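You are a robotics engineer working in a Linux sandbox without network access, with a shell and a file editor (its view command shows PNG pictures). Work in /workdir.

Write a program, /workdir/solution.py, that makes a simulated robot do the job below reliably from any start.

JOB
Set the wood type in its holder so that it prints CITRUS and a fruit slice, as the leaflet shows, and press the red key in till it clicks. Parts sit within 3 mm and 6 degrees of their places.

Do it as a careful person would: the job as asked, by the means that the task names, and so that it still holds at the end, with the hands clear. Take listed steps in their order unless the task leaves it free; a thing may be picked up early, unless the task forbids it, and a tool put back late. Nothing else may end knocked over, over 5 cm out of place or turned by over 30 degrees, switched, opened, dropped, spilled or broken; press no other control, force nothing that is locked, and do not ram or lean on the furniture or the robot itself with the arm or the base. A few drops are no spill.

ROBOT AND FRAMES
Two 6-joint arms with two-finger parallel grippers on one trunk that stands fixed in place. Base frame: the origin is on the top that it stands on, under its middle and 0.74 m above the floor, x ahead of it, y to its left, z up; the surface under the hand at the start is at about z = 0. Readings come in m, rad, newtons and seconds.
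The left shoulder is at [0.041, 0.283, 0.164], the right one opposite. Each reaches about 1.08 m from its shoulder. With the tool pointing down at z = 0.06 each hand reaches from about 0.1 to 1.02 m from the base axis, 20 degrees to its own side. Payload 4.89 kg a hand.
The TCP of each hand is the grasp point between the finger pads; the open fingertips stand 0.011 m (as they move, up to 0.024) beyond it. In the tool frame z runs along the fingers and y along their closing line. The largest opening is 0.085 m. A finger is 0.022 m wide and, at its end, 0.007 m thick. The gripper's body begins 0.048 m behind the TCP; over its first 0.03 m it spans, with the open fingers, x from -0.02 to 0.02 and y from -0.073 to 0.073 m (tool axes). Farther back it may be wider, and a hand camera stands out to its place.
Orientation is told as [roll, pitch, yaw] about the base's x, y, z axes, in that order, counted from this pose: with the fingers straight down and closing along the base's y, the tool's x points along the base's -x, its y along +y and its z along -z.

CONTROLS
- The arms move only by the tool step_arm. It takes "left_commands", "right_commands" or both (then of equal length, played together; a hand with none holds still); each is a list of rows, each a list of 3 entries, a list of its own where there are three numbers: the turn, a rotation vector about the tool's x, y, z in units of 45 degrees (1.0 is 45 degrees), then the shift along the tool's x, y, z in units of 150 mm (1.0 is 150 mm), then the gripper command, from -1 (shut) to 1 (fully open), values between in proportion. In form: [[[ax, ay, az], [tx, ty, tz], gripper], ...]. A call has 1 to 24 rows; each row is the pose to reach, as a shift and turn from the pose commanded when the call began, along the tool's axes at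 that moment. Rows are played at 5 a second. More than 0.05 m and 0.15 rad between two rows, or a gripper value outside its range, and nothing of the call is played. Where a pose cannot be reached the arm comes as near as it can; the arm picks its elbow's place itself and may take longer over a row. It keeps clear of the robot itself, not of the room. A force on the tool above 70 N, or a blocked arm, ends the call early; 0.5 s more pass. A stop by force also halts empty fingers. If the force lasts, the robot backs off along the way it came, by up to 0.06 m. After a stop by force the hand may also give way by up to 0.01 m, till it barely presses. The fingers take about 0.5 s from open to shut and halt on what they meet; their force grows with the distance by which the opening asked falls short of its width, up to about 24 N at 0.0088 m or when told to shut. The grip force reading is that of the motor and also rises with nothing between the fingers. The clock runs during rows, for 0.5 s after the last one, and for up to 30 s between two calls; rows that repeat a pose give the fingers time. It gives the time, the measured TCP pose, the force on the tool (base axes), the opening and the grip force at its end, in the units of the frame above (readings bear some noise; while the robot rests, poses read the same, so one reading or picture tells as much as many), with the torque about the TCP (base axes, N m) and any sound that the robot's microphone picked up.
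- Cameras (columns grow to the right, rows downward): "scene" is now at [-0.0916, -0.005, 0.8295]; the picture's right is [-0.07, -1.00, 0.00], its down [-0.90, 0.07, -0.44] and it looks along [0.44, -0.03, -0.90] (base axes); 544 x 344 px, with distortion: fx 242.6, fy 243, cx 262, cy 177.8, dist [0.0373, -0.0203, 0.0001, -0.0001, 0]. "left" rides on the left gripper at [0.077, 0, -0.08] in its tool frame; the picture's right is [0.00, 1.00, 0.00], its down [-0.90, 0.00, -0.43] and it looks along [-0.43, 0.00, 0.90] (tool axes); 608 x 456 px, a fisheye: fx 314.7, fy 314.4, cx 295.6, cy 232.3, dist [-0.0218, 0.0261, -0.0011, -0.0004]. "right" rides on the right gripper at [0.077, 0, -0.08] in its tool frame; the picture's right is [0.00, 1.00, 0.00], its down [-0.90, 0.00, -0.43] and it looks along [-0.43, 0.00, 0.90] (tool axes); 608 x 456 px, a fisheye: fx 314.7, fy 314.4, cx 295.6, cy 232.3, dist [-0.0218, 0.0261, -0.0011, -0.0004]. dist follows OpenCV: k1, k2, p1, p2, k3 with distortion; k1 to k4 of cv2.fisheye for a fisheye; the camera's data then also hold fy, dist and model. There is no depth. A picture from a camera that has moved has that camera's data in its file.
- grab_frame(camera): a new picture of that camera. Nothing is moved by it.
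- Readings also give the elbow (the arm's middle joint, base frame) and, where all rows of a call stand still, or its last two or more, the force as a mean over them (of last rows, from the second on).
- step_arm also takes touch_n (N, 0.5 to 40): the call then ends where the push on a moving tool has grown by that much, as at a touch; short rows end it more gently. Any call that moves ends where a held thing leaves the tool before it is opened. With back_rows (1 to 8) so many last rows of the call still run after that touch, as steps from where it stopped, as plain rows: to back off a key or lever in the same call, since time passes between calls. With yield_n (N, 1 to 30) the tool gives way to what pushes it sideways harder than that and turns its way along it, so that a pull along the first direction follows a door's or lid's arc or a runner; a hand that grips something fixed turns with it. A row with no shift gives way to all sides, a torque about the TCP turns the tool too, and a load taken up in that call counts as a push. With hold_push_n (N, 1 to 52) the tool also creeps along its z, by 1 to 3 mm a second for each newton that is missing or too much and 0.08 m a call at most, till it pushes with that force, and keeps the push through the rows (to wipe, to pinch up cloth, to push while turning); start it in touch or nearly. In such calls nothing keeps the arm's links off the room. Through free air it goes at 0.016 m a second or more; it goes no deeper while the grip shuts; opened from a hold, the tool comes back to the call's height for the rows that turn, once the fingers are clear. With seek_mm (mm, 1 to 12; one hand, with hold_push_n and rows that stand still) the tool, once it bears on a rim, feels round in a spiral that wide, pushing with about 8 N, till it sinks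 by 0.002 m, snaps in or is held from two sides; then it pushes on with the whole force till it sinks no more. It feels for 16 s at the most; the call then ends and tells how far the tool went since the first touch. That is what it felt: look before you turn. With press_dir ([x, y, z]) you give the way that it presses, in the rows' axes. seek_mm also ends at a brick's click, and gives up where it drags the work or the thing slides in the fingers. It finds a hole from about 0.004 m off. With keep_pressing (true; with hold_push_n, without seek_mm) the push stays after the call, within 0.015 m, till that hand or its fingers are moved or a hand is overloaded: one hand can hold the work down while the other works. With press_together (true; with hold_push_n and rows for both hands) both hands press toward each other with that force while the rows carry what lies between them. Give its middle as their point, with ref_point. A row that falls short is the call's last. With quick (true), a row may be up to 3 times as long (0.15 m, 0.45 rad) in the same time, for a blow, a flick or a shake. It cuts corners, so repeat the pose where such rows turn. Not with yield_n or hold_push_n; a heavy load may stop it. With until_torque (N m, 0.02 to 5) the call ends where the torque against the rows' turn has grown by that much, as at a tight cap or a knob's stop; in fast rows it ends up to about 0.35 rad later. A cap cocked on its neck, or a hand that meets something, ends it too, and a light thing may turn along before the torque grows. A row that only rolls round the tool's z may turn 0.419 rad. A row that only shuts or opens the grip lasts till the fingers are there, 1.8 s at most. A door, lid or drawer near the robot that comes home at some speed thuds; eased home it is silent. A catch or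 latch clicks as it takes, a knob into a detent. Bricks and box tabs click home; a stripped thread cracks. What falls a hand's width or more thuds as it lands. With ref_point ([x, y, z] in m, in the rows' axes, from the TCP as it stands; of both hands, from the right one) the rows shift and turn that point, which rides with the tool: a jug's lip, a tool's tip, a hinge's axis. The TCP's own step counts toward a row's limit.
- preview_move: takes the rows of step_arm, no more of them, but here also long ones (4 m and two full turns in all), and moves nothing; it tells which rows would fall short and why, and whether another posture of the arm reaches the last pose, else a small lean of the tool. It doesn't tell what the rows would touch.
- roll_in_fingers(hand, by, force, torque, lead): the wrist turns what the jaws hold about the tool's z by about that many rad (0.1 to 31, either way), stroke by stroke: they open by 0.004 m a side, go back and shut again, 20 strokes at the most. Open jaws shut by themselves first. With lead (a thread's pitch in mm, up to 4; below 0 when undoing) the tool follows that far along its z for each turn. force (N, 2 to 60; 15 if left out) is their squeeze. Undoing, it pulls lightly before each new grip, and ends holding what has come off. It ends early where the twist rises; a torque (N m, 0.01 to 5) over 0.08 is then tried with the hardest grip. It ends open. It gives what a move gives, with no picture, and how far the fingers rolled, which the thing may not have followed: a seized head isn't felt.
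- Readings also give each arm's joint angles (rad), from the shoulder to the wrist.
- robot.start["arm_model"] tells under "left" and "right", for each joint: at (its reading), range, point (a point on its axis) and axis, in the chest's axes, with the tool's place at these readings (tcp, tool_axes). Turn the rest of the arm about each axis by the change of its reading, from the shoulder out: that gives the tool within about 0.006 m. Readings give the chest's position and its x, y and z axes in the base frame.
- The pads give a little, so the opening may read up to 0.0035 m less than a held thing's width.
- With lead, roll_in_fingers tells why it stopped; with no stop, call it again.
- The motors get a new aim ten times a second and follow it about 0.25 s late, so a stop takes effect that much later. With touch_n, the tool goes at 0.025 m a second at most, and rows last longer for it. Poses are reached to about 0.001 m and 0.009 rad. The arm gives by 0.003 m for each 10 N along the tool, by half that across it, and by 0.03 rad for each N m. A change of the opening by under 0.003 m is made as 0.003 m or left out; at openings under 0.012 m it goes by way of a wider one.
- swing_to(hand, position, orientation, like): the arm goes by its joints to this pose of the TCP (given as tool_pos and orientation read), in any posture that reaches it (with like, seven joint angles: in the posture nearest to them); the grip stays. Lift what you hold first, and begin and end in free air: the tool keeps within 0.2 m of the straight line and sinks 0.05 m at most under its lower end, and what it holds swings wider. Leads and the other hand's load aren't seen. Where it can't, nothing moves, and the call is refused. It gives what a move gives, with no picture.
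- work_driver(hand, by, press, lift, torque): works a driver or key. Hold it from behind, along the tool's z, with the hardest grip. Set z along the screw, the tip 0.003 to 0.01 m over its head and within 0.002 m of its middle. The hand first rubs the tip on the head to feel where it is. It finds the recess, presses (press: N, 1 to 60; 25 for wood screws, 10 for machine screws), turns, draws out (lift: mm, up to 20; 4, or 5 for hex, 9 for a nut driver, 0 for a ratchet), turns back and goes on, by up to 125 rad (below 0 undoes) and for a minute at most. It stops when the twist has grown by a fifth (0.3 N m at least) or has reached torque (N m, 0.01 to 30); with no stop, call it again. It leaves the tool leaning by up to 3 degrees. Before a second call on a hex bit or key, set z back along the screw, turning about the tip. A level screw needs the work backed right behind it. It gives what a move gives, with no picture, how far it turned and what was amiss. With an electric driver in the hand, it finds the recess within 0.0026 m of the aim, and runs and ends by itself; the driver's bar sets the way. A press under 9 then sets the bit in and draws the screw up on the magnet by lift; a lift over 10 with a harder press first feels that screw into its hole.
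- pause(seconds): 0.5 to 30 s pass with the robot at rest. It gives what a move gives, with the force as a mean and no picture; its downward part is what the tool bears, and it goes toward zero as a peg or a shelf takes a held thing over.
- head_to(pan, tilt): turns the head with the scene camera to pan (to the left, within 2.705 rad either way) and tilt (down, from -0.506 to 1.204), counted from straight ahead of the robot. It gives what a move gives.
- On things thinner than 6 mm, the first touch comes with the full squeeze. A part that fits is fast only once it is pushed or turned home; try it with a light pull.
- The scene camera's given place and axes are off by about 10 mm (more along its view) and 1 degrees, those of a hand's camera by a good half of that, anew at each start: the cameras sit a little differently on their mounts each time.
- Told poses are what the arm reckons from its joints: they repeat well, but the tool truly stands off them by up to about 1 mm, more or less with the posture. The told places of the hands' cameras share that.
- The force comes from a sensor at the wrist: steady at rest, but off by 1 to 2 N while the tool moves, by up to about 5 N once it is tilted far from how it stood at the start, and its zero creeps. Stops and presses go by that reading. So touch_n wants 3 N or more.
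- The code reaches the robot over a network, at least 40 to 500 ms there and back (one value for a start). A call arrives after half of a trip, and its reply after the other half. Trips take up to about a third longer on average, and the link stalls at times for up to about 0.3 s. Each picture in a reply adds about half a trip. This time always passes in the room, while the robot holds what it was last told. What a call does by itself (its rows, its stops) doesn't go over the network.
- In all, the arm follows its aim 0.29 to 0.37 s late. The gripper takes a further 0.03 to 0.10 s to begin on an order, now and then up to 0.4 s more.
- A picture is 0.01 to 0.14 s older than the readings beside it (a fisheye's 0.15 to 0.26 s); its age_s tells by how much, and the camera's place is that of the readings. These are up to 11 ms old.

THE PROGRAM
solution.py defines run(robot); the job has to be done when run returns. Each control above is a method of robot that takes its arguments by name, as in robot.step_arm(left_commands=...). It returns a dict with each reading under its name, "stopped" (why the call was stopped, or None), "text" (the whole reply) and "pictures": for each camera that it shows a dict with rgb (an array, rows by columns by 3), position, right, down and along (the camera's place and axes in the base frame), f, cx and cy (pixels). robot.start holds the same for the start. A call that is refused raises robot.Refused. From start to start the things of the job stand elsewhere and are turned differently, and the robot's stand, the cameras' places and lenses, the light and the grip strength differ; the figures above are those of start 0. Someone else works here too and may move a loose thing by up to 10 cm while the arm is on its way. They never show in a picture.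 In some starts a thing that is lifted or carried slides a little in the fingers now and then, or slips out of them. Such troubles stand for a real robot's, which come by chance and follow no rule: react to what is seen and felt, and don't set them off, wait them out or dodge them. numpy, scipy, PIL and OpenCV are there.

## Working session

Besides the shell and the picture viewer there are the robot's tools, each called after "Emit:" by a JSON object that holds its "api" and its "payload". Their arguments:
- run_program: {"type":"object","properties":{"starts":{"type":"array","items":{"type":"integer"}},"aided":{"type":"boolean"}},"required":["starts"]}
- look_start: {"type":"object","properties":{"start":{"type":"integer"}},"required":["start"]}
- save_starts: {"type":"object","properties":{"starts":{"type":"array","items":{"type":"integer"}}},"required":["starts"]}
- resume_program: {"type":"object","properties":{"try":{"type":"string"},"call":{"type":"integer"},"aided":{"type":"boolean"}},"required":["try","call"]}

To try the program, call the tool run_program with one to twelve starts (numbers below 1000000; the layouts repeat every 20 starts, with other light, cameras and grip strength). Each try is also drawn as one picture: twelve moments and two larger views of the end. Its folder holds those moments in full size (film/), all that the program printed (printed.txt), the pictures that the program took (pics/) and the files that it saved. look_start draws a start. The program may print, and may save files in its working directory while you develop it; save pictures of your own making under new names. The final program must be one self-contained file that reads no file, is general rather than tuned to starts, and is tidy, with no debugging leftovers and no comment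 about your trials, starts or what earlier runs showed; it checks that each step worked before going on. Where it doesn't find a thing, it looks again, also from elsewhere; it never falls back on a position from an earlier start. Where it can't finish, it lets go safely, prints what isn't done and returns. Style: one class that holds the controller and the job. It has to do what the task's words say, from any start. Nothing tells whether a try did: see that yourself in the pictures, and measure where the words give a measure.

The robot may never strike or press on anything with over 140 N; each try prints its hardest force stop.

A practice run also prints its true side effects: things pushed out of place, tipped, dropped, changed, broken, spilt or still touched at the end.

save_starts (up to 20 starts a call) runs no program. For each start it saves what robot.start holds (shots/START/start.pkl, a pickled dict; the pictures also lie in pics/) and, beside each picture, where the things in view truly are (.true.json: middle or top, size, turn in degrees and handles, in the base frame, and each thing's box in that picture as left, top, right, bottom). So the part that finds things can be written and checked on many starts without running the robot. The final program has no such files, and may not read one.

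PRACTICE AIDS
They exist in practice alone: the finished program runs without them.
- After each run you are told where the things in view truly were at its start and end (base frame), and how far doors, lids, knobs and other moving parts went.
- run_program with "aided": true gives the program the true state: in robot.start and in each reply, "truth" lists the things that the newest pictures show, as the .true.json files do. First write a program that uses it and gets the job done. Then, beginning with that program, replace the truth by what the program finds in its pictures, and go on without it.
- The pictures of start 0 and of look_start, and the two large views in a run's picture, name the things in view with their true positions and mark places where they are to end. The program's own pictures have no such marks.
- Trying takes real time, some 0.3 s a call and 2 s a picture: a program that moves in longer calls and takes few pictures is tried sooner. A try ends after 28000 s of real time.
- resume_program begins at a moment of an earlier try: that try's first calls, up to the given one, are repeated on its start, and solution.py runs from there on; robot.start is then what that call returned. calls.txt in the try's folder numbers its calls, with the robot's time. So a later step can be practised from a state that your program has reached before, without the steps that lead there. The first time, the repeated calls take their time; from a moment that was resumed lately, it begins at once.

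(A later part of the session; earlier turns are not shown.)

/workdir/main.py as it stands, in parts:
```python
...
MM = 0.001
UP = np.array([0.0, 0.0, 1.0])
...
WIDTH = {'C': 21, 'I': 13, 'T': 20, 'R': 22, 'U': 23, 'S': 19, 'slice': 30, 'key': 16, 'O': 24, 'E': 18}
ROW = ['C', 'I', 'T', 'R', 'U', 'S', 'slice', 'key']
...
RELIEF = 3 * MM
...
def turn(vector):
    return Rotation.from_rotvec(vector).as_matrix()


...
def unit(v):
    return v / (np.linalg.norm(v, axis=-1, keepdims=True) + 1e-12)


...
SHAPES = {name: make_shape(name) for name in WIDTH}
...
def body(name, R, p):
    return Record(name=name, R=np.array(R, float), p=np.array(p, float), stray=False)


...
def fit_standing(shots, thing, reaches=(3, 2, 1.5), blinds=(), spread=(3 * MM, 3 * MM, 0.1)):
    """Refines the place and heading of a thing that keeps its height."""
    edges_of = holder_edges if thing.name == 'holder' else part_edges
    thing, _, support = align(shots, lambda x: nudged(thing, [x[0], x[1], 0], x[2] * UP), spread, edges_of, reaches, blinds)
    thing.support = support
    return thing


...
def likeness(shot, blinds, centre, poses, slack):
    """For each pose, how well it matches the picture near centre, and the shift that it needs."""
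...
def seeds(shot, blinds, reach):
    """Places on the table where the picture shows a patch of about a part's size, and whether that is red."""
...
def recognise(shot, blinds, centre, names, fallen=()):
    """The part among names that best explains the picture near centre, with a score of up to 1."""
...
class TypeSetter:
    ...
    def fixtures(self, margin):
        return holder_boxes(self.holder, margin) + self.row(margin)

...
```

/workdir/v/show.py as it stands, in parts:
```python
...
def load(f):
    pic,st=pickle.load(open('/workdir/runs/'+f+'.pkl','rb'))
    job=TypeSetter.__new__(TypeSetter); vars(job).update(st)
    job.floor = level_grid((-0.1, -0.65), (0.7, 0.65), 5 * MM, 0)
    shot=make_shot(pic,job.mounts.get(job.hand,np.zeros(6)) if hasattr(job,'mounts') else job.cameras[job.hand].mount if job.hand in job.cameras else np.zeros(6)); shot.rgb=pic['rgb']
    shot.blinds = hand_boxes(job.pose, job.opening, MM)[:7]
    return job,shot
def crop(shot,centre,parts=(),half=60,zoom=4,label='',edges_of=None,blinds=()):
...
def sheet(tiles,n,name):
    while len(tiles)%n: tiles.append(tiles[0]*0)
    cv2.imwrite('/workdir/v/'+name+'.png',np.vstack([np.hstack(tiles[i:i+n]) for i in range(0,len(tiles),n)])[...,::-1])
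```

```bash
cd /workdir && cat vis.py | sed -n 1,330p
```

```text
"""Sets wood type in its holder so that it prints CITRUS and a fruit slice, and locks it with the key."""
import itertools
from types import SimpleNamespace as Record

import cv2
import numpy as np
from scipy import ndimage, optimize
from scipy.spatial.transform import Rotation

MM = 0.001
UP = np.array([0.0, 0.0, 1.0])

# A part's axes: x along the row, y toward the head of its letter, z toward its face.
WIDTH = {'C': 21, 'I': 13, 'T': 20, 'R': 22, 'U': 23, 'S': 19, 'slice': 30, 'key': 16, 'O': 24, 'E': 18}
ROW = ['C', 'I', 'T', 'R', 'U', 'S', 'slice', 'key']
FOLD = {'I': 2, 'S': 2, 'O': 2, 'key': 2, 'slice': 4}
RELIEF = 3 * MM

# The holder: half length, half width and height of each outline. Its x points to the robot's right.
PLINTH = np.array([120.5, 40.0, 17.0]) * MM
RIM = np.array([90.3, 22.1, 30.7]) * MM
MOUTH = np.array([83.6, 15.5, 30.7]) * MM
BED = 20.8 * MM


def turn(vector):
    return Rotation.from_rotvec(vector).as_matrix()


def wrap(angle):
    return (angle + np.pi) % (2 * np.pi) - np.pi


def unit(v):
    return v / (np.linalg.norm(v, axis=-1, keepdims=True) + 1e-12)


def heading(v):
    return np.arctan2(v[1], v[0])


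def blur(image, sigma):
    return cv2.GaussianBlur(image, (0, 0), sigma)


def closed(mask, size):
    disc = cv2.getStructuringElement(cv2.MORPH_ELLIPSE, (size, size))
    return cv2.morphologyEx(mask.astype(np.uint8), cv2.MORPH_CLOSE, disc) > 0


# ---------------------------------------------------------------- shapes

def arc(x, y, rx, ry, start, end):
    t = np.radians(np.linspace(start, end, 40))
    return np.c_[x + rx * np.cos(t), y + ry * np.sin(t)]


STROKES = {
    'C': [arc(0, 0, 6.6, 10, -130, 130)],
    'I': [[(0, -10), (0, 10)], [(-4.7, 10), (4.7, 10)], [(-4.7, -10), (4.7, -10)]],
    'T': [[(0, -12), (0, 10)], [(-8.2, 10), (8.2, 10)]],
    'R': [[(6.6, -12), (6.6, 12)], np.r_[[(6.6, 10)], arc(-1, 5, 5.2, 5, 90, 270), [(6.6, 0)]],
          [(-0.5, 0), (-6.8, -11)]],
    'U': [np.r_[[(-7, 12)], arc(0, -3, 7, 7, 180, 360), [(7, 12)]]],
    'S': [np.r_[arc(0, 5, 5.6, 5, 155, -90), arc(0, -5, 5.6, 5, 90, 335)[1:]]],
    'O': [arc(0, 0, 8, 10, 0, 200), arc(0, 0, 8, 10, 180, 380)],
    'E': [[(4.8, -12), (4.8, 12)], [(-6.8, 10), (6, 10)], [(-5, 0), (6, 0)], [(-6.8, -10), (6, -10)]],
}


def draw_face(name):
    """The raised, mirrored sign of a block, at ten pixels to the millimetre."""
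    face = np.zeros((401, 401), np.uint8)
    if name == 'slice':
        cv2.circle(face, (200, 200), 125, 1, -1)
    for line in STROKES.get(name, []):
        line = np.array(line, float)
        side = 2 * unit(np.gradient(line, axis=0))[:, ::-1] * [1, -1]
        cv2.fillPoly(face, [np.round(np.r_[line + side, (line - side)[::-1]] * 10 + 200).astype(np.int32)], 1)
    return face


def make_shape(name):
    """A part's box, and the outline of its sign as polygons and as points with normals."""
    half = np.array([WIDTH[name], 30, 20]) * MM / 2
    face = draw_face(name)
    loops, points, normals = [], [np.zeros((0, 2))], [np.zeros((0, 2))]
    for loop in cv2.findContours(face, cv2.RETR_LIST, cv2.CHAIN_APPROX_NONE)[0]:
        loops.append((cv2.approxPolyDP(loop, 2, True)[:, 0] - 200) * 0.1 * MM)
        loop = (loop[:, 0] - 200) * 0.1 * MM
        ahead, behind = unit(np.roll(loop, -10, 0) - loop), unit(loop - np.roll(loop, 10, 0))
        keep = ((ahead * behind).sum(1) > 0.88) & (np.arange(len(loop)) % 10 == 0)
        points.append(loop[keep])
        normals.append(unit(ahead + behind)[keep, ::-1] * [-1, 1])
    corners = np.array(list(itertools.product((-1, 1), repeat=3))) * half
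    return Record(half=half, corners=corners, face=face, loops=loops,
                  points=np.concatenate(points), normals=np.concatenate(normals))


SHAPES = {name: make_shape(name) for name in WIDTH}


def on_sign(shape, points):
    cell = np.clip(np.round(points[..., :2] / (0.1 * MM)).astype(int) + 200, 0, 400)
    return shape.face[cell[..., 1], cell[..., 0]] > 0


def body(name, R, p):
    return Record(name=name, R=np.array(R, float), p=np.array(p, float), stray=False)


def nudged(thing, shift, twist=0 * UP):
    return body(thing.name, turn(twist) @ thing.R, thing.p + shift)


def twins(part):
    """The poses of a part that can't be told from the given one."""
    fold = FOLD.get(part.name, 1)
    turns = [turn(2 * np.pi * k / fold * UP) for k in range(fold)]
    if part.name == 'key':
        turns += [R @ turn([np.pi, 0, 0]) for R in turns]
    return [body(part.name, part.R @ R, part.p) for R in turns]


def box_of(part, margin=0.0):
    relief = 0 if part.name == 'key' else RELIEF / 2
    return part.R, part.p + relief * part.R[:, 2], SHAPES[part.name].half + relief * UP + margin


def holder_boxes(holder, margin=0.0):
    return [(holder.R, holder.p, size + margin) for size in (PLINTH, RIM)]


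def levelled(R):
    """The nearest turn in which a box lies flat."""
    k = np.abs(R[2]).argmax()
    axis = np.cross(R[:, k] * np.sign(R[2, k]), UP)
    return turn(unit(axis) * np.arcsin(np.linalg.norm(axis))) @ R


def rest_height(name, R):
    """The height of a part's middle over a level surface that it lies on."""
    relief = RELIEF if name != 'key' and R[2, 2] < -0.9 else 0
    return np.abs(R[2]) @ SHAPES[name].half + relief


# ---------------------------------------------------------------- pictures

def make_shot(picture, mount):
    """A hand camera's picture with its geometry, and with colours taken against the table's grey."""
    rgb = picture['rgb'].astype(np.float32)
    pixels = rgb[::4, ::4].reshape(-1, 3)
    pixels = pixels[(pixels.min(1) > 70) & (pixels.max(1) < 240)]
    tint = np.log(pixels[:, ::2] / pixels[:, 1:2])
    mode = np.zeros(2)
    for reach in (0.2, 0.1, 0.05, 0.05):
        alike = np.abs(tint - mode).max(1) < reach
        mode = np.median(tint[alike], axis=0) if alike.any() else mode
    level = np.median(pixels[alike, 1]) if alike.any() else 150.0
    red, green, blue = cv2.split(rgb / (level * np.exp([mode[0], 0, mode[1]])).astype(np.float32))
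    light, warm = blur((red + green) / 2, 0.6), blur(red - blue, 0.6)
    grey = ((np.abs(warm) < 0.1) & (np.abs(blur(red - green, 1)) < 0.07) & (light > 0.55)).astype(np.float32)
    shine = light - (blur(light * grey, 12) + 0.01) / (blur(grey, 12) + 0.01)
    u, _, vt = np.linalg.svd(np.array([picture['right'], picture['down'], picture['along']], float).T)
    shot = Record(told=(u @ vt, np.array(picture['position'], float)), dist=np.array(picture['dist'], float),
                  f=np.array([picture['f'], picture['fy']]), c=np.array([picture['cx'], picture['cy']]),
                  size=np.array(rgb.shape[1::-1]), rgb=rgb, blinds=[], light=light, warm=warm, lit=light + warm,
                  red=blur(np.maximum(red - 2 * green + blue, 0), 0.6), wood=warm + np.maximum(shine, 0),
                  table=grey * (np.abs(shine) < 0.15),
                  brass=blur(2 * green - red - blue, 0.6) - 0.2 * warm - 0.3 * np.maximum(light - 0.6, 0) ** 2)
    set_mount(shot, mount)
    return shot


def set_mount(shot, mount):
    """Corrects the camera's told pose by a shift and a turn in its own axes."""
    R, p = shot.told
    shot.R, shot.p = R @ turn(mount[3:]), p + R @ mount[:3]


def project(shot, points):
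    q = (points - shot.p) @ shot.R
    r = np.hypot(q[..., 0], q[..., 1]) + 1e-12
    t = np.minimum(np.arctan2(r, q[..., 2]), 1.5)
    stretch = t * np.polyval(np.r_[shot.dist[::-1], 1], t * t) / r
    return q[..., :2] * stretch[..., None] * shot.f + shot.c


def in_frame(shot, pixels, margin=4):
    inside = (pixels > margin).all(-1) & (pixels < shot.size - 1 - margin).all(-1)
    return inside & (np.linalg.norm((pixels - shot.c) / shot.f, axis=-1) < 1.0)


def sample(image, pixels, how=cv2.INTER_LINEAR):
    pixels = pixels.astype(np.float32)
    return cv2.remap(image, pixels[..., 0], pixels[..., 1], how)


def crosses_box(start, ends, R, p, half):
    """Whether the lines from start to ends pass through a box."""
    a, d = (start - p) @ R, (ends - start) @ R
    d = np.where(np.abs(d) < 1e-9, 1e-9, d)
    low, high = (-half - a) / d, (half - a) / d
    enter, leave = np.minimum(low, high).max(-1), np.maximum(low, high).min(-1)
    return (enter < leave) & (enter < 1) & (leave > 0)


def in_sight(shot, points, blinds=()):
    seen = in_frame(shot, project(shot, points))
    for box in [*shot.blinds, *blinds]:
        seen &= ~crosses_box(shot.p, points, *box)
    return seen


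def level_grid(low, high, step, z):
    x, y = np.meshgrid(np.arange(low[0], high[0], step), np.arange(low[1], high[1], step), indexing='ij')
    return np.stack([x, y, np.full_like(x, z)], -1)


# ---------------------------------------------------------------- fitting edges
# An edge is (channel, points, tangents, falls), in the body's axes; the channel drops toward falls.

def block_edges(part, shot):
    """The outline of a part's box, and the creases between its upper face and its sides."""
    shape = SHAPES[part.name]
    eye, half = (shot.p - part.p) @ part.R, shape.half
    radius = MM if part.name == 'key' else 0.5 * MM
    edges = []
    for k, si, sj in itertools.product(range(3), (-1, 1), (-1, 1)):
        a, b, tangent = si * np.eye(3)[(k + 1) % 3], sj * np.eye(3)[(k + 2) % 3], np.eye(3)[k]
        middle = (a + b) * half
        view = unit(eye - middle)
        points = middle - radius * (a + b) + np.arange(1.5 * MM - half[k], half[k] - MM, MM)[:, None] * tangent
        if (view @ a > 0) != (view @ b > 0):
            falls = unit(np.cross(view, tangent))
            falls *= np.sign(falls @ (a + b))
            face = a if view @ a > 0 else b
            channel = 'red' if part.name == 'key' else 'lit' if part.R[2] @ face > 0.9 else 'warm'
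            points = points + radius * falls
        elif min(view @ a, view @ b) > 0.15 and abs(part.R[2] @ (a - b)) > 0.6:
            falls = (b - a) * np.sign(part.R[2] @ (a - b))
            channel, points = 'light', points + radius * unit(a + b)
        else:
            continue
        points = points[~behind_sign(shape, eye, points, unit(falls))]
        edges.append((channel, points, np.tile(tangent, (len(points), 1)), np.tile(falls, (len(points), 1))))
    return edges


def sign_edges(part, shot):
    """The outline of the raised sign, where it stands out against the block's face."""
    shape = SHAPES[part.name]
    eye, half = (shot.p - part.p) @ part.R, shape.half
    if not shape.loops or unit(eye - half * UP)[2] < 0.3:
        return []
    normals = np.c_[shape.normals, np.zeros(len(shape.normals))]
    points = np.c_[shape.points, half[2] + np.where(normals @ eye > 0, 0, RELIEF)]
    beside = points + 0.8 * MM * normals
    ground = eye + (beside - eye) * ((half[2] - eye[2]) / (beside[:, 2:] - eye[2]))
    keep = (np.abs(ground[:, :2]) < half[:2]).all(1) & ~behind_sign(shape, eye, beside, 0 * UP)
    return [('lit', points[keep], np.cross(normals, UP)[keep], -normals[keep])]


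def part_edges(part, shot):
    return block_edges(part, shot) + sign_edges(part, shot)


def behind_sign(shape, eye, points, across):
    """Whether the sight lines to points, or just beside them, meet the raised sign."""
    hit = np.zeros(len(points), bool)
    for z, side in itertools.product(shape.half[2] + np.array([0, 0.5, 1]) * RELIEF, (-0.7 * MM, 0.7 * MM)):
        aim = points + side * across
        share = (z - eye[2]) / (aim[:, 2:] - eye[2] + 1e-9)
        hit |= on_sign(shape, eye + (aim - eye) * share) & (share[:, 0] > 0) & (aim[:, 2] < shape.half[2] + RELIEF + MM)
    return hit


def holder_edges(holder, shot):
    eye = (shot.p - holder.p) @ holder.R
    edges = []
    for size, k, side in itertools.product((PLINTH, RIM, MOUTH), (0, 1), (-1, 1)):
        out, tangent = side * np.eye(3)[k], np.eye(3)[1 - k]
        points = size * (out + UP) + np.arange(4 * MM - size[1 - k], size[1 - k] - 3 * MM, 3 * MM)[:, None] * tangent
        facing = unit(eye - points) @ out
        if size is MOUTH:
            channel, falls, keep = 'light', -out, facing < -0.1
        elif size is RIM:
            channel, falls, keep = 'light', out, (facing < 0) | (facing > 0.1)
        else:
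            channel, falls = 'warm', out
            keep = (facing < 0) & ~crosses_box(eye, points, np.eye(3), np.zeros(3), RIM + 2 * MM)
        edges.append((channel, points[keep], np.tile(tangent, (keep.sum(), 1)), np.tile(falls, (keep.sum(), 1))))
    return edges


def match_edges(shot, thing, edges, reach, blinds):
    """Looks across each edge for the step in the picture. Gives points, pixels, normals and how many were sought."""
    found, sought = [np.zeros((0, 7))], 0
    steps = np.arange(-reach - 0.75, reach + 0.8, 0.25)
    for channel, points, tangents, falls in edges:
        world = points @ thing.R.T + thing.p
        seen = in_sight(shot, world, blinds)
        if not seen.any():
            continue
        points, world, tangents, falls = points[seen], world[seen], tangents[seen], falls[seen]
        pixels = project(shot, world)
        along = unit(project(shot, world + 1e-4 * tangents @ thing.R.T) - pixels)
        across = along[:, ::-1] * [1, -1]
        across *= np.sign(((project(shot, world + 1e-4 * falls @ thing.R.T) - pixels) * across).sum(1))[:, None]
        lines = pixels[:, None] + steps[:, None] * across[:, None]
        profile = sum(sample(getattr(shot, channel), lines + s * along[:, None], cv2.INTER_CUBIC) for s in (-0.7, 0.7)) / 2
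        drop = profile[:, :-4] - profile[:, 4:]
        before, peak, after = drop[:, :-2], drop[:, 1:-1], drop[:, 2:]
        merit = np.where((peak >= before) & (peak > after), peak, 0) * np.exp(-0.5 * (steps[3:-3] / reach) ** 2)
        rows, best = np.arange(len(points)), merit.argmax(1)
        before, peak, after = before[rows, best], peak[rows, best], after[rows, best]
        offset = steps[3:-3][best] + 0.125 * (before - after) / np.minimum(before - 2 * peak + after, -1e-9)
        found.append(np.c_[points, pixels + offset[:, None] * across, across][merit.max(1) > 0.03])
        sought += len(points)
    found = np.concatenate(found)
    return found[:, :3], found[:, 3:5], found[:, 5:], sought


def align(shots, place, spread, edges_of, reaches, blinds=()):
    """Finds the parameters, expected near zero within spread, for which place puts a body on its edges in the shots.

    Gives the body, the parameters and the share of its edges that were found where they belong."""
    spread = np.array(spread, float)
    x = np.zeros(len(spread))
    for reach in reaches:
```

```bash
cd /workdir && sed -n 330,613p vis.py
```

```text
    for reach in reaches:
        thing = place(x)
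        matches = [match_edges(shot, thing, edges_of(thing, shot), reach, blinds) for shot in shots]

        def misses(x):
            thing = place(x)
            return np.concatenate([((project(shot, points @ thing.R.T + thing.p) - pixels) * across).sum(1)
                                   for shot, (points, pixels, across, _) in zip(shots, matches)])

        for _ in range(4):
            miss = misses(x)
            slopes = np.array([(misses(x + 1e-3 * step) - miss) / 1e-3 for step in np.diag(spread)])
            weighted = slopes / (1 + (miss / (0.3 + 0.15 * reach)) ** 2)
            x = x - spread * np.linalg.solve(weighted @ slopes.T + 4 * np.eye(len(x)), weighted @ miss + 4 * x / spread)
    support = (np.abs(misses(x)) < 0.8).sum() / max(20, sum(match[3] for match in matches))
    return place(x), x, support


def fit_standing(shots, thing, reaches=(3, 2, 1.5), blinds=(), spread=(3 * MM, 3 * MM, 0.1)):
    """Refines the place and heading of a thing that keeps its height."""
    edges_of = holder_edges if thing.name == 'holder' else part_edges
    thing, _, support = align(shots, lambda x: nudged(thing, [x[0], x[1], 0], x[2] * UP), spread, edges_of, reaches, blinds)
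    thing.support = support
    return thing


# ---------------------------------------------------------------- the holder

def spot_holder(shot, blinds):
    """The holder, with its name plate toward the robot, if the picture shows it."""
    step, half = 3 * MM, 48
    grid = level_grid((-0.05, -0.5), (0.62, 0.5), step, 0.024)
    pixels = project(shot, grid)
    brown = np.clip(sample(shot.warm, pixels) / 0.15, 0, 1)
    brass = np.clip(sample(shot.light + shot.warm / 2, pixels) - 0.8, 0, 0.7)
    cells = level_grid((-half * step,) * 2, ((half + 0.5) * step,) * 2, step, 0)
    best = (0, None)
    for yaw in np.radians(np.arange(-177, 0, 3)):
        local = np.abs(cells @ turn(yaw * UP))[..., :2]
        outer, inner = [(local < size[:2]).all(-1).astype(np.float32) for size in (PLINTH, RIM)]
        ring = (local < PLINTH[:2] + 0.02).all(-1) - outer

        def contrast(image, plus, minus):
            return cv2.filter2D(image, -1, plus / plus.sum() - minus / minus.sum(), borderType=cv2.BORDER_CONSTANT)

        score = contrast(brown, outer - inner, ring) + contrast(brass, inner, outer - inner)
        if score.max() > best[0]:
            best = (score.max(), body('holder', turn(yaw * UP), grid.reshape(-1, 3)[score.argmax()] * [1, 1, 0]))
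    if best[0] < 0.3:
        return None
    guesses = [nudged(best[1], shift * MM * best[1].R[:, 0]) for shift in (0, -10, 10, -20, 20)]
    fits = [align([shot], lambda x: nudged(guess, x[:3], x[3] * UP), [5 * MM, 5 * MM, 8 * MM, 0.05], holder_edges,
                  (6, 4, 2, 2), blinds) for guess in guesses]
    holder, _, support = max(fits, key=lambda fit: fit[2])
    return holder if support > 0.7 else None


def plinth_corners(holder):
    return np.array(list(itertools.product((-1, 1), (-1, 1), (1,)))) * PLINTH @ holder.R.T + holder.p


def calibrate(shots, holder, blinds):
    """The camera's mounting and the holder's place, from pictures of the holder taken with different turns."""
    spread = np.array([5 * MM] * 2 + [0.03] + [5 * MM] * 3 + [0.01] * 3)
    spots = [(shot, spot_holder(shot, blinds)) for shot in shots]
    spots = [(shot, project(shot, plinth_corners(spot))) for shot, spot in spots if spot]

    def place(x):
        for shot in shots:
            set_mount(shot, x[3:])
        return nudged(holder, [x[0], x[1], 0], x[2] * UP)

    def misses(x):
        corners = plinth_corners(place(x * spread))
        return np.concatenate([x] + [(project(shot, corners) - pixels).ravel() for shot, pixels in spots])

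    start = optimize.least_squares(misses, np.zeros(9), loss='soft_l1').x * spread
    fit, x, fit.support = align(shots, lambda x: place(start + x), 3 * spread, holder_edges, (6, 4, 3, 2, 1.5, 1.5), blinds)
    return (start + x)[3:], fit


# ---------------------------------------------------------------- recognising parts

def portrait(shot, centre, reach):
    """The pixels of a square patch, a millimetre to the cell, that faces the camera at centre."""
    along = unit(centre - shot.p)
    right = unit(np.cross(shot.R[:, 1], along))
    frame = np.c_[right, np.cross(along, right), along]
    steps = (np.arange(2 * reach) + 0.5 - reach) * MM
    points = centre + steps[None, :, None] * frame[:, 0] + steps[:, None, None] * frame[:, 1]
    return frame, points, project(shot, points)


def render(part, eye, frame, centre, reach):
    """A part as portrait shows it: 1 for bare wood or the key's red, 0 for the sign and the background."""
    shape = SHAPES[part.name]
    A, b = part.R.T @ frame, (part.p - eye) @ frame
    scale = 3 * np.linalg.norm(centre - eye) / MM

    def flat(points):
        q = points @ A + b
        return np.round((q[:, :2] / q[:, 2:] * scale + 3 * reach - 0.5) * 8).astype(np.int32)

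    canvas = np.zeros((6 * reach, 6 * reach), np.uint8)
    cv2.fillConvexPoly(canvas, cv2.convexHull(flat(shape.corners)), 255, shift=3)
    if shape.loops and (eye - part.p) @ part.R[:, 2] > shape.half[2]:
        for z in shape.half[2] + np.array([0, 0.5, 1]) * RELIEF:
            cv2.fillPoly(canvas, [flat(np.c_[loop, np.full(len(loop), z)]) for loop in shape.loops], 0, shift=3)
    return cv2.resize(canvas, (2 * reach, 2 * reach), interpolation=cv2.INTER_AREA).astype(np.float32) / 255


def likeness(shot, blinds, centre, poses, slack):
    """For each pose, how well it matches the picture near centre, and the shift that it needs."""
    reach = 24
    frame, points, pixels = portrait(shot, centre, reach + slack)
    patch = np.clip(sample(shot.red if poses[0].name == 'key' else shot.wood, pixels), -0.1, 0.45)
    seen = in_sight(shot, shot.p + 1.5 * (points - shot.p), blinds).astype(np.float32)
    smear = max(0.8, np.linalg.norm(centre - shot.p) / shot.f[0] / MM)
    models = np.array([blur(render(pose, shot.p, frame, centre, reach), smear).ravel() for pose in poses])
    values, weights = [np.lib.stride_tricks.sliding_window_view(image, (2 * reach,) * 2).reshape(-1, 4 * reach ** 2)
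                       for image in (patch, seen)]
    count = weights.sum(1) + 1
    values = (values - ((values * weights).sum(1) / count)[:, None]) * weights
    covered = models @ weights.T
    spread = (models ** 2 @ weights.T - covered ** 2 / count) * (values ** 2).sum(1)
    scores = models @ values.T / np.sqrt(spread + 1) * (covered > 0.65 * models.sum(1)[:, None])
    row, column = np.divmod(scores.argmax(1), 2 * slack + 1)
    return scores.max(1), np.c_[column - slack, row - slack] * MM @ frame[:, :2].T


def seeds(shot, blinds, reach):
    """Places on the table where the picture shows a patch of about a part's size, and whether that is red."""
    grid = level_grid(shot.p[:2] - reach, shot.p[:2] + reach, 2 * MM, 0.016)
    pixels = project(shot, grid)
    wood = (sample(shot.wood, pixels) > 0.2) & in_sight(shot, grid, blinds)
    signs = (sample(shot.table, pixels) < 0.5) & closed(wood, 17)
    mask = ndimage.binary_fill_holes(closed(wood, 7) | signs).astype(np.float32)
    blob = blur(mask, 5) - blur(mask, 11)
    peaks = (blob == ndimage.maximum_filter(blob, 11)) & (blob > 0.12)
    peaks &= np.linalg.norm(grid[..., :2] - shot.p[:2], axis=-1) < reach
    peaks &= ndimage.distance_transform_edt(in_sight(shot, grid)) > 11
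    red, warm = blur(sample(shot.red, pixels), 2), blur(sample(shot.warm, pixels), 2)
    return list(zip(grid[peaks], (red > np.maximum(0.15, 0.4 * warm))[peaks]))


def resting_poses(name, centre, lying):
    """The ways a part can stand at centre: face up, or else on each of its other sides."""
    if name == 'key':
        tips = [(0, 0, 0), (0, 1, 0)] + ([(1, 0, 0)] if lying else [])
    else:
        tips = [(0, 0, 0)] + ([(0, 1, 0), (0, -1, 0), (1, 0, 0), (-1, 0, 0), (0, 2, 0)] if lying else [])
    for tip in tips:
        R = turn(np.array(tip) * np.pi / 2)
        fold = FOLD.get(name, 1) if name == 'key' or not any(tip) else 1
        for yaw in np.radians(np.arange(0, 360 / fold, 10)):
            yield body(name, turn(yaw * UP) @ R, [centre[0], centre[1], rest_height(name, R)])


def inkiness(shot, blinds, part):
    """From -1 to 1: whether the picture is dark where the sign of a block that lies on its side stands out."""
    shape = SHAPES[part.name]
    if not shape.loops or abs(part.R[2, 2]) > 0.9:
        return 0
    points = np.c_[shape.points, np.full(len(shape.points), shape.half[2] + 0.7 * RELIEF)] @ part.R.T + part.p
    seen = in_sight(shot, points, [*blinds, (part.R, part.p, shape.half + 0.7 * MM)])
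    dark = np.clip(2 - 4 * sample(shot.light, project(shot, points[None]))[0], -1, 1)
    return (dark @ seen - 1) / (seen.sum() + 10)


def recognise(shot, blinds, centre, names, fallen=()):
    """The part among names that best explains the picture near centre, with a score of up to 1."""
    poses = [pose for name in names for pose in resting_poses(name, centre, name in fallen)]
    scores, shifts = likeness(shot, blinds, centre, poses, 7)
    guesses, fits = [], []
    for k in np.argsort(-scores):
        guess = poses[k]
        if len(fits) >= (4 if guess.R[2, 2] > 0.9 else 14) or scores[k] < max(0.6, scores.max() - 0.1):
            break
        if any(other.name == guess.name and np.trace(other.R.T @ guess.R) > 2.8 for other in guesses):
            continue
        guesses.append(guess)
        ray = guess.p + shifts[k] - shot.p
        fit = fit_standing([shot], body(guess.name, guess.R, shot.p + ray * (guess.p[2] - shot.p[2]) / ray[2]), blinds=blinds)
        fit.score = likeness(shot, blinds, fit.p, [fit], 0)[0][0]
        fits.append(fit)
    return max(fits, key=lambda fit: fit.score + 0.2 * fit.support + 0.15 * inkiness(shot, blinds, fit), default=None)


def novelty(shot, empty, grid, blinds):
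    """Two maps of what has come since the empty picture, along the sight lines through a level grid.

    The first is 1 on new things, -1 elsewhere, and 0 where that can't be told. The second is 1 on new edges."""
    now, before = project(shot, grid), project(empty, grid)
    change, edge = [], 0
    for channel in ('light', 'warm'):
        new, old = sample(getattr(shot, channel), now), sample(getattr(empty, channel), before)
        change.append(np.maximum(new - ndimage.maximum_filter(old, 3), ndimage.minimum_filter(old, 3) - new))
        edge += np.hypot(*np.gradient(new)) - ndimage.maximum_filter(np.hypot(*np.gradient(old)), 3) / 2
    novel = (np.maximum(*change) > 0.12) & (sample(shot.table, now) < 0.5)
    seen = in_sight(shot, shot.p + 1.3 * (grid - shot.p), blinds)
    return np.where(novel, 1.0 * (sample(shot.brass, now) < 0), -1.0) * seen, np.clip(edge / 0.12, 0, 1) * seen


def ground(points, holder, row):
    """The height of the table, the holder or its row of blocks under each point."""
    def over(R, p, half):
        return (np.abs((points - p) @ R)[:, :2] < half[:2]).all(1)

    boxes = row + [(holder.R, holder.p, size) for size in (np.r_[MOUTH[:2], BED], RIM, PLINTH)]
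    return np.select([over(*box) for box in boxes], [p[2] + half[2] for _, p, half in boxes], 0)


def fit_stray(views, name, holder, row, blinds):
    """The part that lies anyhow on the holder or against it, from pairs of pictures with and without it."""
    grid = level_grid((-0.19, -0.11), (0.19, 0.11), MM, 0.03) @ holder.R.T + holder.p
    areas, edges = zip(*[novelty(shot, empty, grid, blinds) for shot, empty in views])
    eyes = np.array([shot.p for shot, _ in views])[:, None]

    def read(maps, points):
        """What each view's map says along its sight lines to the points."""
        through = eyes + (points - eyes) * (0.03 - eyes[..., 2:]) / (points[..., 2:] - eyes[..., 2:])
        cells = ((through - grid[0, 0]) @ holder.R)[..., 1::-1] / MM
        return np.concatenate([sample(image, cell[None]) for image, cell in zip(maps, cells)])

    places = np.concatenate([level_grid(-PLINTH - 0.015, PLINTH + 0.015, 3 * MM, z) for z in np.arange(0.012, 0.06, 0.006)])
    places = places.reshape(-1, 3) @ holder.R.T + holder.p
    centre = places[read([blur(area, 5) for area in areas], places).sum(0).argmax()]
    through = level_grid(centre - 0.036, centre + 0.036, 2.5 * MM, centre[2]).reshape(-1, 3)
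    weights, ends = read([blur(area, 1) for area in areas], through), eyes + 1.5 * (through - eyes)
    cube = np.array(list(itertools.product(np.linspace(-1, 1, 7), repeat=3)))
    rims = cube[(np.abs(cube) == 1).sum(1) > 1]
    _, middle, half = box_of(body(name, np.eye(3), 0 * UP), -MM)

    def worth(part, edges):
        points = (cube * half + middle) @ part.R.T + part.p
        gap = (points[:, 2] - ground(points, holder, row)).min() - MM
        lines = rims * SHAPES[name].half
        shown = ((((eyes - part.p) @ part.R - lines) * np.trunc(rims)) > 0).any(-1)
        return ((weights * crosses_box(eyes, ends, *box_of(part))).sum() - 10 * abs(gap) / MM
                + 3 * ((read(edges, lines @ part.R.T + part.p) - 0.3) * shown).sum())

    def climb(part, spreads):
        for spread in spreads:
            soft = [blur(edge, 0.5 + 1.5 * spread) for edge in edges]
            trials = [nudged(part, random.normal(size=3) * 3 * MM * spread, random.normal(size=3) * 0.25 * spread)
                      for _ in range(24)]
            part = max([part] + trials, key=lambda part: worth(part, soft))
        return part

    random = np.random.default_rng(0)
    parts = [body(name, turn(random.normal(size=3) * 3), centre) for _ in range(40)]
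    for count, spreads in ((12, [1] * 5), (4, [0.6] * 8), (1, np.geomspace(0.5, 0.1, 12))):
        parts = sorted((climb(part, spreads) for part in parts), key=lambda part: -worth(part, edges))[:count]
    inside = weights[crosses_box(eyes, ends, *box_of(parts[0]))]
    parts[0].score = inside.sum() / max(np.abs(inside).sum(), 30 * len(views))
    return parts[0]


# ---------------------------------------------------------------- the hand
# A pose is [x, y, z, roll, pitch, yaw] of the TCP.

SIDE = {'right': -1, 'left': 1}
DOWN = np.diag([-1.0, 1.0, -1.0])
SPAN = 0.0853


def axes(pose):
    return Rotation.from_euler('xyz', pose[3:]).as_matrix() @ DOWN


def fingertip(opening):
    """How far the fingertips stand beyond the TCP."""
    return np.interp(opening / MM, [0, 30, 43, 64, 85], [24.1, 23.6, 22.2, 18.1, 11]) * MM


def hand_boxes(pose, opening, margin=0.0):
    """Boxes round the pads, their backs, the links, the knuckles, the palm, the wrist and the camera."""
    tip, gap = fingertip(opening) / MM, opening / 2 / MM
    boxes = [((0, side * (gap + out), tip - back), half) for out, back, half in
             ((3.5, 19, (11, 3.5, 19)), (10, 26, (8, 3.5, 19)), (16, 62, (19, 17, 19))) for side in (-1, 1)]
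    boxes += [((0, 0, -75), (20, 72, 25)), ((-7, 0, -140), (46, 39, 55)), ((0, 0, -250), (55, 55, 55)),
              ((75, 0, -96), (26, 16, 22))]
    R = axes(pose)
    return [(R, pose[:3] + R @ middle * MM, np.array(half) * MM + margin) for middle, half in boxes]
```

```bash
cd /workdir && cat v/show.py; grep -n "look shot\|note \[.*C@\|search_holder C\|pick_up\|change_hands" runs/030_start50/log.txt | sed -n 28,150p | sed -E 's/^[0-9]+:< look shot //; s/ cpu.*//; s/^[0-9]+://; s/< note.*(C@[^;]*).*/\1/' | cut -c1-100 | tr '\n' ' ' | fold -w 220
```

```text
import pickle,sys,numpy as np,cv2
sys.path.insert(0,'/workdir')
import main
from main import *
def load(f):
    pic,st=pickle.load(open('/workdir/runs/'+f+'.pkl','rb'))
    job=TypeSetter.__new__(TypeSetter); vars(job).update(st)
    job.floor = level_grid((-0.1, -0.65), (0.7, 0.65), 5 * MM, 0)
    shot=make_shot(pic,job.mounts.get(job.hand,np.zeros(6)) if hasattr(job,'mounts') else job.cameras[job.hand].mount if job.hand in job.cameras else np.zeros(6)); shot.rgb=pic['rgb']
    shot.blinds = hand_boxes(job.pose, job.opening, MM)[:7]
    return job,shot
def crop(shot,centre,parts=(),half=60,zoom=4,label='',edges_of=None,blinds=()):
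    c=project(shot,np.array(centre)); x0,y0=int(c[0])-half,int(c[1])-half
    pad=cv2.copyMakeBorder(np.asarray(shot.rgb,np.uint8),400,400,400,400,cv2.BORDER_CONSTANT)
    t=cv2.resize(pad[y0+400:y0+400+2*half,x0+400:x0+400+2*half],None,fx=zoom,fy=zoom,interpolation=cv2.INTER_CUBIC)
    for part in parts:
        for ch,pts,_,_ in (edges_of or part_edges)(part,shot):
            w=pts@part.R.T+part.p
            if not len(w): continue
            w=w[in_sight(shot,w,blinds)]
            for p in project(shot,w):
                cv2.circle(t,(int((p[0]-x0+0.5)*zoom),int((p[1]-y0+0.5)*zoom)),1,{'light':(0,255,0),'warm':(0,128,255),'lit':(255,0,255),'red':(0,255,255)}[ch],-1)
    cv2.putText(t,label,(5,20),0,0.6,(255,255,255),2)
    return t
def sheet(tiles,n,name):
    while len(tiles)%n: tiles.append(tiles[0]*0)
    cv2.imwrite('/workdir/v/'+name+'.png',np.vstack([np.hstack(tiles[i:i+n]) for i in range(0,len(tiles),n)])[...,::-1])
s064 C@[330.6, -61.9, 10.5]/[-132.6, 90.0, 0.0] sc0.94 su0.89 s068 C@[330.8, -62.0, 10.5]/[-48.2, -90.0, 0.0] sc0.97 su0.94 s072 C@[330.8, -61.9, 10.5]/[-132.8, 90.0, 0.0] sc0.95 su0.99 s076 C@[330.7, -61.8, 10.5]/[-132.
9, 90.0, 0.0] sc0.95 su0.95 > pick_up move C@[330.7, -61.8, 10.5]/[-132.9, 90.0, 0.0] pose [329.7, -60.7, 31.2] [0.0, 0.0, 43.0] < pick_up True  s082 s091 > search_holder C 0.45 s093 s095 s097 s099 s101 s104 C@[381.2, -5
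8.7, 10.5]/[89.1, 90.0, 0.0] sc0.92 su0.79]  > pick_up tip C@[381.2, -58.7, 10.5]/[89.1, 90.0, 0.0] pose [381.5, -73.7, 28.1] [0.0, -35.0, 91.0]  < pick_up True  > search_holder C 0.45 s116 s118 s120 s122 s124 s127 s130 
s133 s136 s139 s142 s145 s148 s151 s154 s157 s160 s163 s166 > search_holder C 0.25 s169 s171 s173 s175 s177 s180 s183 s186 s189 s192 s195 s198 s201 s204 s207 s210 s213 s216 s219 > search_holder C 0.25 s222 s224 s226 s228
 s230 s233 > change_hands s241 s243 s245 s247 s249 s251 s254 < change_hands None  s258 s261 s264 C@[375.4, -77.6, 13.0]/[180.0, 0.0, 91.9] sc0.97 su0.70]  s269 > search_holder C 0.45 s271 s273 s275 s277 s279 s282 s285 s2
88 s291 s294 s297 s300 s303 s306 s309 s312 s315 s318 s321 > search_holder C 0.25 s324 s326 s328 s330 s332 s335 s338 s341 s344 C@[375.6, -77.5, 13.0]/[-180.0, 0.0, 91.8] sc0.97 su0.68]  s349 > search_holder C 0.45 s351 s3
53 s355 s357 s359 s362 s365 
```

```bash
cd /workdir/v && cat > fd.py <<'E'
from show import *
tiles=[]
for n in (130,133,139,145,264,269,344,349):
    job,shot=load('030_start50/s%03d'%n)
    c=np.array([0.3754,-0.0776,0.016])
    blinds=job.fixtures(1.5*MM)
    sd=[(np.round(s*1000),r) for s,r in seeds(shot,blinds,0.22) if np.linalg.norm(s[:2]-c[:2])<0.03]
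    p=recognise(shot,blinds,c,[n for n in WIDTH if n!='key'],{'C'})
    print(n,sd,np.round(shot.p,3),p and (p.name,np.round(p.p*1000,1),round(p.score,2),round(p.support,2)))
    tiles.append(crop(shot,c,[p] if p else [],half=40,zoom=5,label=str(n)))
sheet(tiles,4,'fd')
E
python3 fd.py
```

```text
130 [(array([376., -76.,  16.]), np.False_)] [ 0.31  -0.018  0.274] ('C', array([374.8, -76.7,  13. ]), np.float32(0.94), np.float64(0.47))
133 [(array([376., -78.,  16.]), np.False_)] [ 0.3   -0.128  0.274] ('C', array([374.9, -77.7,  13. ]), np.float32(0.91), np.float64(0.39))
139 [(array([375., -79.,  16.]), np.False_)] [ 0.309 -0.239  0.274] ('C', array([375.1, -78. ,  13. ]), np.float32(0.94), np.float64(0.55))
145 [] [ 0.18  -0.188  0.291] ('C', array([377.6, -78.1,  15. ]), np.float32(0.94), np.float64(0.44))
264 [(array([375., -79.,  16.]), np.False_)] [ 0.311 -0.215  0.279] ('C', array([375.4, -77.7,  13. ]), np.float32(0.97), np.float64(0.7))
269 [(array([375., -80.,  16.]), np.False_)] [0.375 0.046 0.108] ('C', array([374.1, -80.4,  10.5]), np.float32(0.89), np.float64(0.29))
344 [(array([376., -78.,  16.]), np.False_)] [ 0.312 -0.216  0.278] ('C', array([375.6, -77.5,  13. ]), np.float32(0.97), np.float64(0.69))
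349 [(array([376., -75.,  16.]), np.False_)] [ 0.376 -0.201  0.107] ('C', array([374.5, -75. ,  10.5]), np.float32(0.89), np.float64(0.34))
```

View /workdir/v/fd.png

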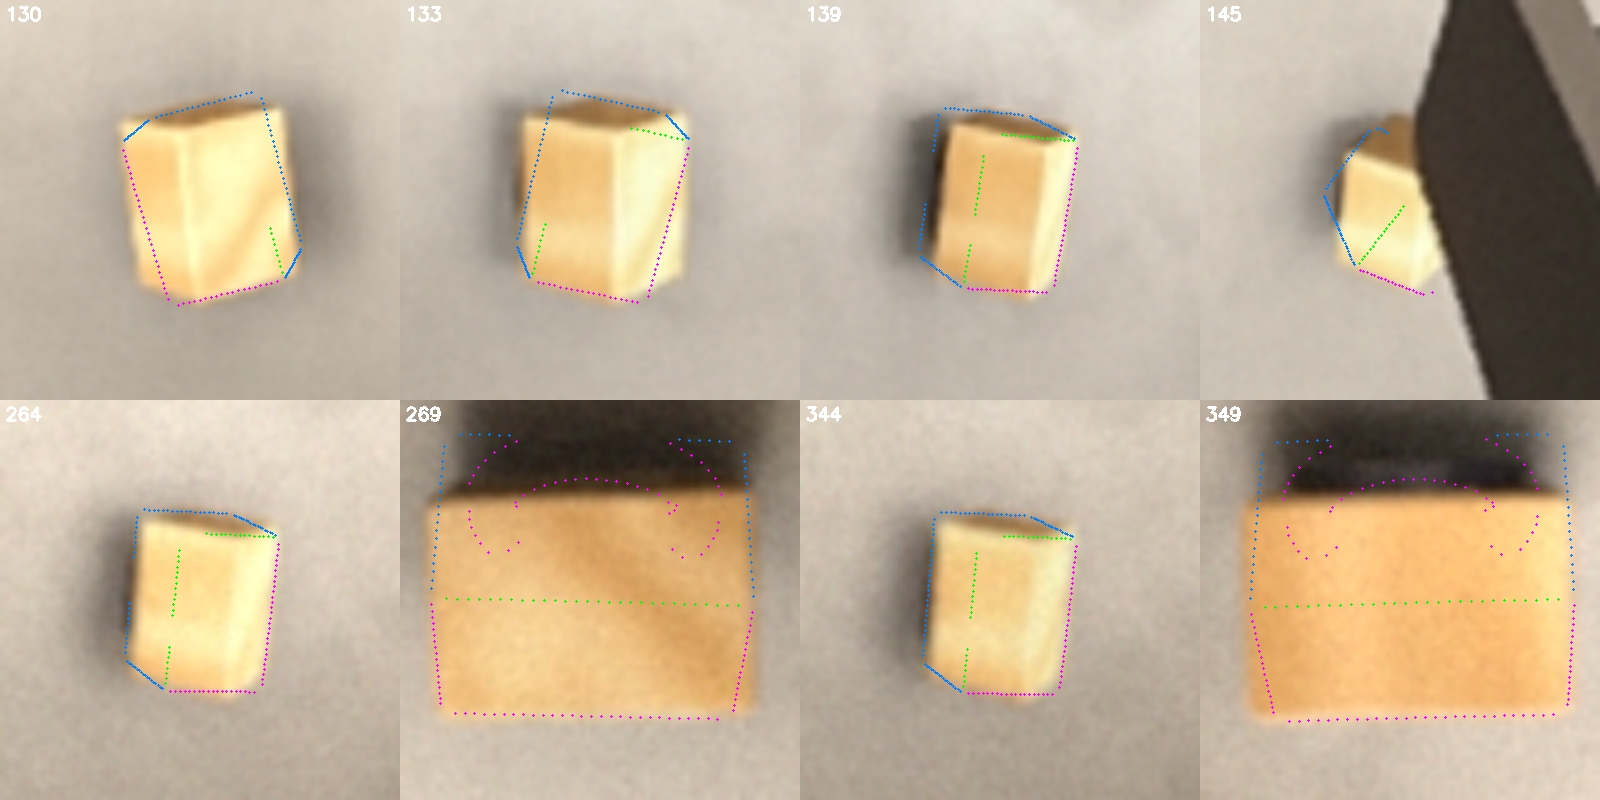

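```bash
cd /workdir/v && cat > stab.py <<'E'
from show import *
for name in ROW[:-1]:
    s=SHAPES[name]; pts=np.concatenate(s.loops)
    area=s.face.sum()*0.01; cz=area*3*11.5/(area*3+WIDTH[name]*600)*MM
    out=[]
    for d in ((1,0),(-1,0),(0,1),(0,-1)):
        e=np.abs(d)@s.half[:2]; r=(pts@d).max()
        t=unit(np.array([r-e,RELIEF]))
        out.append('%s tilt %.0f [%.1f %.1f]'%(d,np.degrees(np.arctan2(RELIEF,e-r)),t@[e,10*MM-cz]*1000,t@[r,13*MM-cz]*1000))
    print(name,out)
R0=turn([0,np.pi,0])
for n in (130,133,139,264,269,349):
    job,shot=load('030_start50/s%03d'%n)
    best=[]
    for tilt in (28,33,38,43,48):
      for yaw in (90,270):
        R=turn(np.radians(yaw)*UP)@turn([0,np.radians(180+tilt),0])
        s=SHAPES['C']; hull=np.r_[s.corners,np.c_[np.concatenate(s.loops),np.full(len(np.concatenate(s.loops)),0.013)]]
        p=fit_standing([shot],body('C',R,[0.3754,-0.0776,-(hull@R[2]).min()]),(6,4,3,2,1.5))
        best.append((round(p.support,2),tilt,yaw,np.round(p.p*1000,1).tolist(),round(float(likeness(shot,[],p.p,[p],0)[0][0]),2)))
    print(n,sorted(best)[::-1][:3])
E
python3 stab.py
```

```text
C ['(1, 0) tilt 58 [2.5 6.0]', '(-1, 0) tilt 32 [-3.8 1.8]', '(0, 1) tilt 45 [-3.8 0.4]', '(0, -1) tilt 45 [-3.8 0.4]']
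I ['(1, 0) tilt 59 [4.7 8.2]', '(-1, 0) tilt 59 [4.7 8.2]', '(0, 1) tilt 45 [-4.0 0.3]', '(0, -1) tilt 45 [-4.0 0.3]']
T ['(1, 0) tilt 59 [3.1 6.6]', '(-1, 0) tilt 59 [3.1 6.6]', '(0, 1) tilt 45 [-3.8 0.4]', '(0, -1) tilt 45 [-3.8 0.4]']
R ['(1, 0) tilt 51 [0.5 4.3]', '(-1, 0) tilt 49 [-0.1 3.9]', '(0, 1) tilt 45 [-4.0 0.3]', '(0, -1) tilt 45 [-4.0 0.3]']
U ['(1, 0) tilt 50 [-0.1 3.8]', '(-1, 0) tilt 50 [-0.1 3.8]', '(0, 1) tilt 45 [-3.9 0.3]', '(0, -1) tilt 45 [-3.9 0.3]']
S ['(1, 0) tilt 58 [2.9 6.5]', '(-1, 0) tilt 56 [2.6 6.2]', '(0, 1) tilt 45 [-3.9 0.3]', '(0, -1) tilt 45 [-3.9 0.3]']
slice ['(1, 0) tilt 50 [-2.6 1.3]', '(-1, 0) tilt 50 [-2.6 1.3]', '(0, 1) tilt 50 [-2.6 1.3]', '(0, -1) tilt 50 [-2.6 1.3]']
130 [(np.float64(1.0), 48, 90, [374.5, -77.1, 14.5], 0.99), (np.float64(1.0), 43, 270, [374.5, -77.4, 14.5], 0.99), (np.float64(1.0), 43, 90, [374.5, -77.1, 14.5], 0.99)]
133 [(np.float64(0.98), 38, 90, [374.7, -76.8, 14.3], 0.98), (np.float64(0.96), 43, 90, [374.6, -76.7, 14.5], 0.98), (np.float64(0.96), 33, 90, [374.8, -76.9, 14.1], 0.98)]
139 [(np.float64(0.96), 38, 90, [375.0, -76.5, 14.3], 0.98), (np.float64(0.93), 43, 90, [375.0, -76.5, 14.5], 0.98), (np.float64(0.92), 48, 270, [375.0, -76.8, 14.5], 0.98)]
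264 [(np.float64(0.96), 38, 90, [374.9, -77.2, 14.3], 0.98), (np.float64(0.95), 48, 270, [375.0, -77.7, 14.5], 0.98), (np.float64(0.95), 43, 90, [374.9, -77.1, 14.5], 0.97)]
269 [(np.float64(0.97), 43, 270, [374.6, -78.3, 14.5], 0.98), (np.float64(0.94), 48, 270, [374.7, -77.3, 14.5], 0.98), (np.float64(0.88), 48, 90, [374.7, -78.5, 14.5], 0.99)]
349 [(np.float64(1.0), 43, 90, [375.0, -77.2, 14.5], 0.99), (np.float64(0.85), 48, 90, [375.0, -78.3, 14.5], 0.99), (np.float64(0.79), 38, 90, [375.0, -76.4, 14.3], 0.99)]
```

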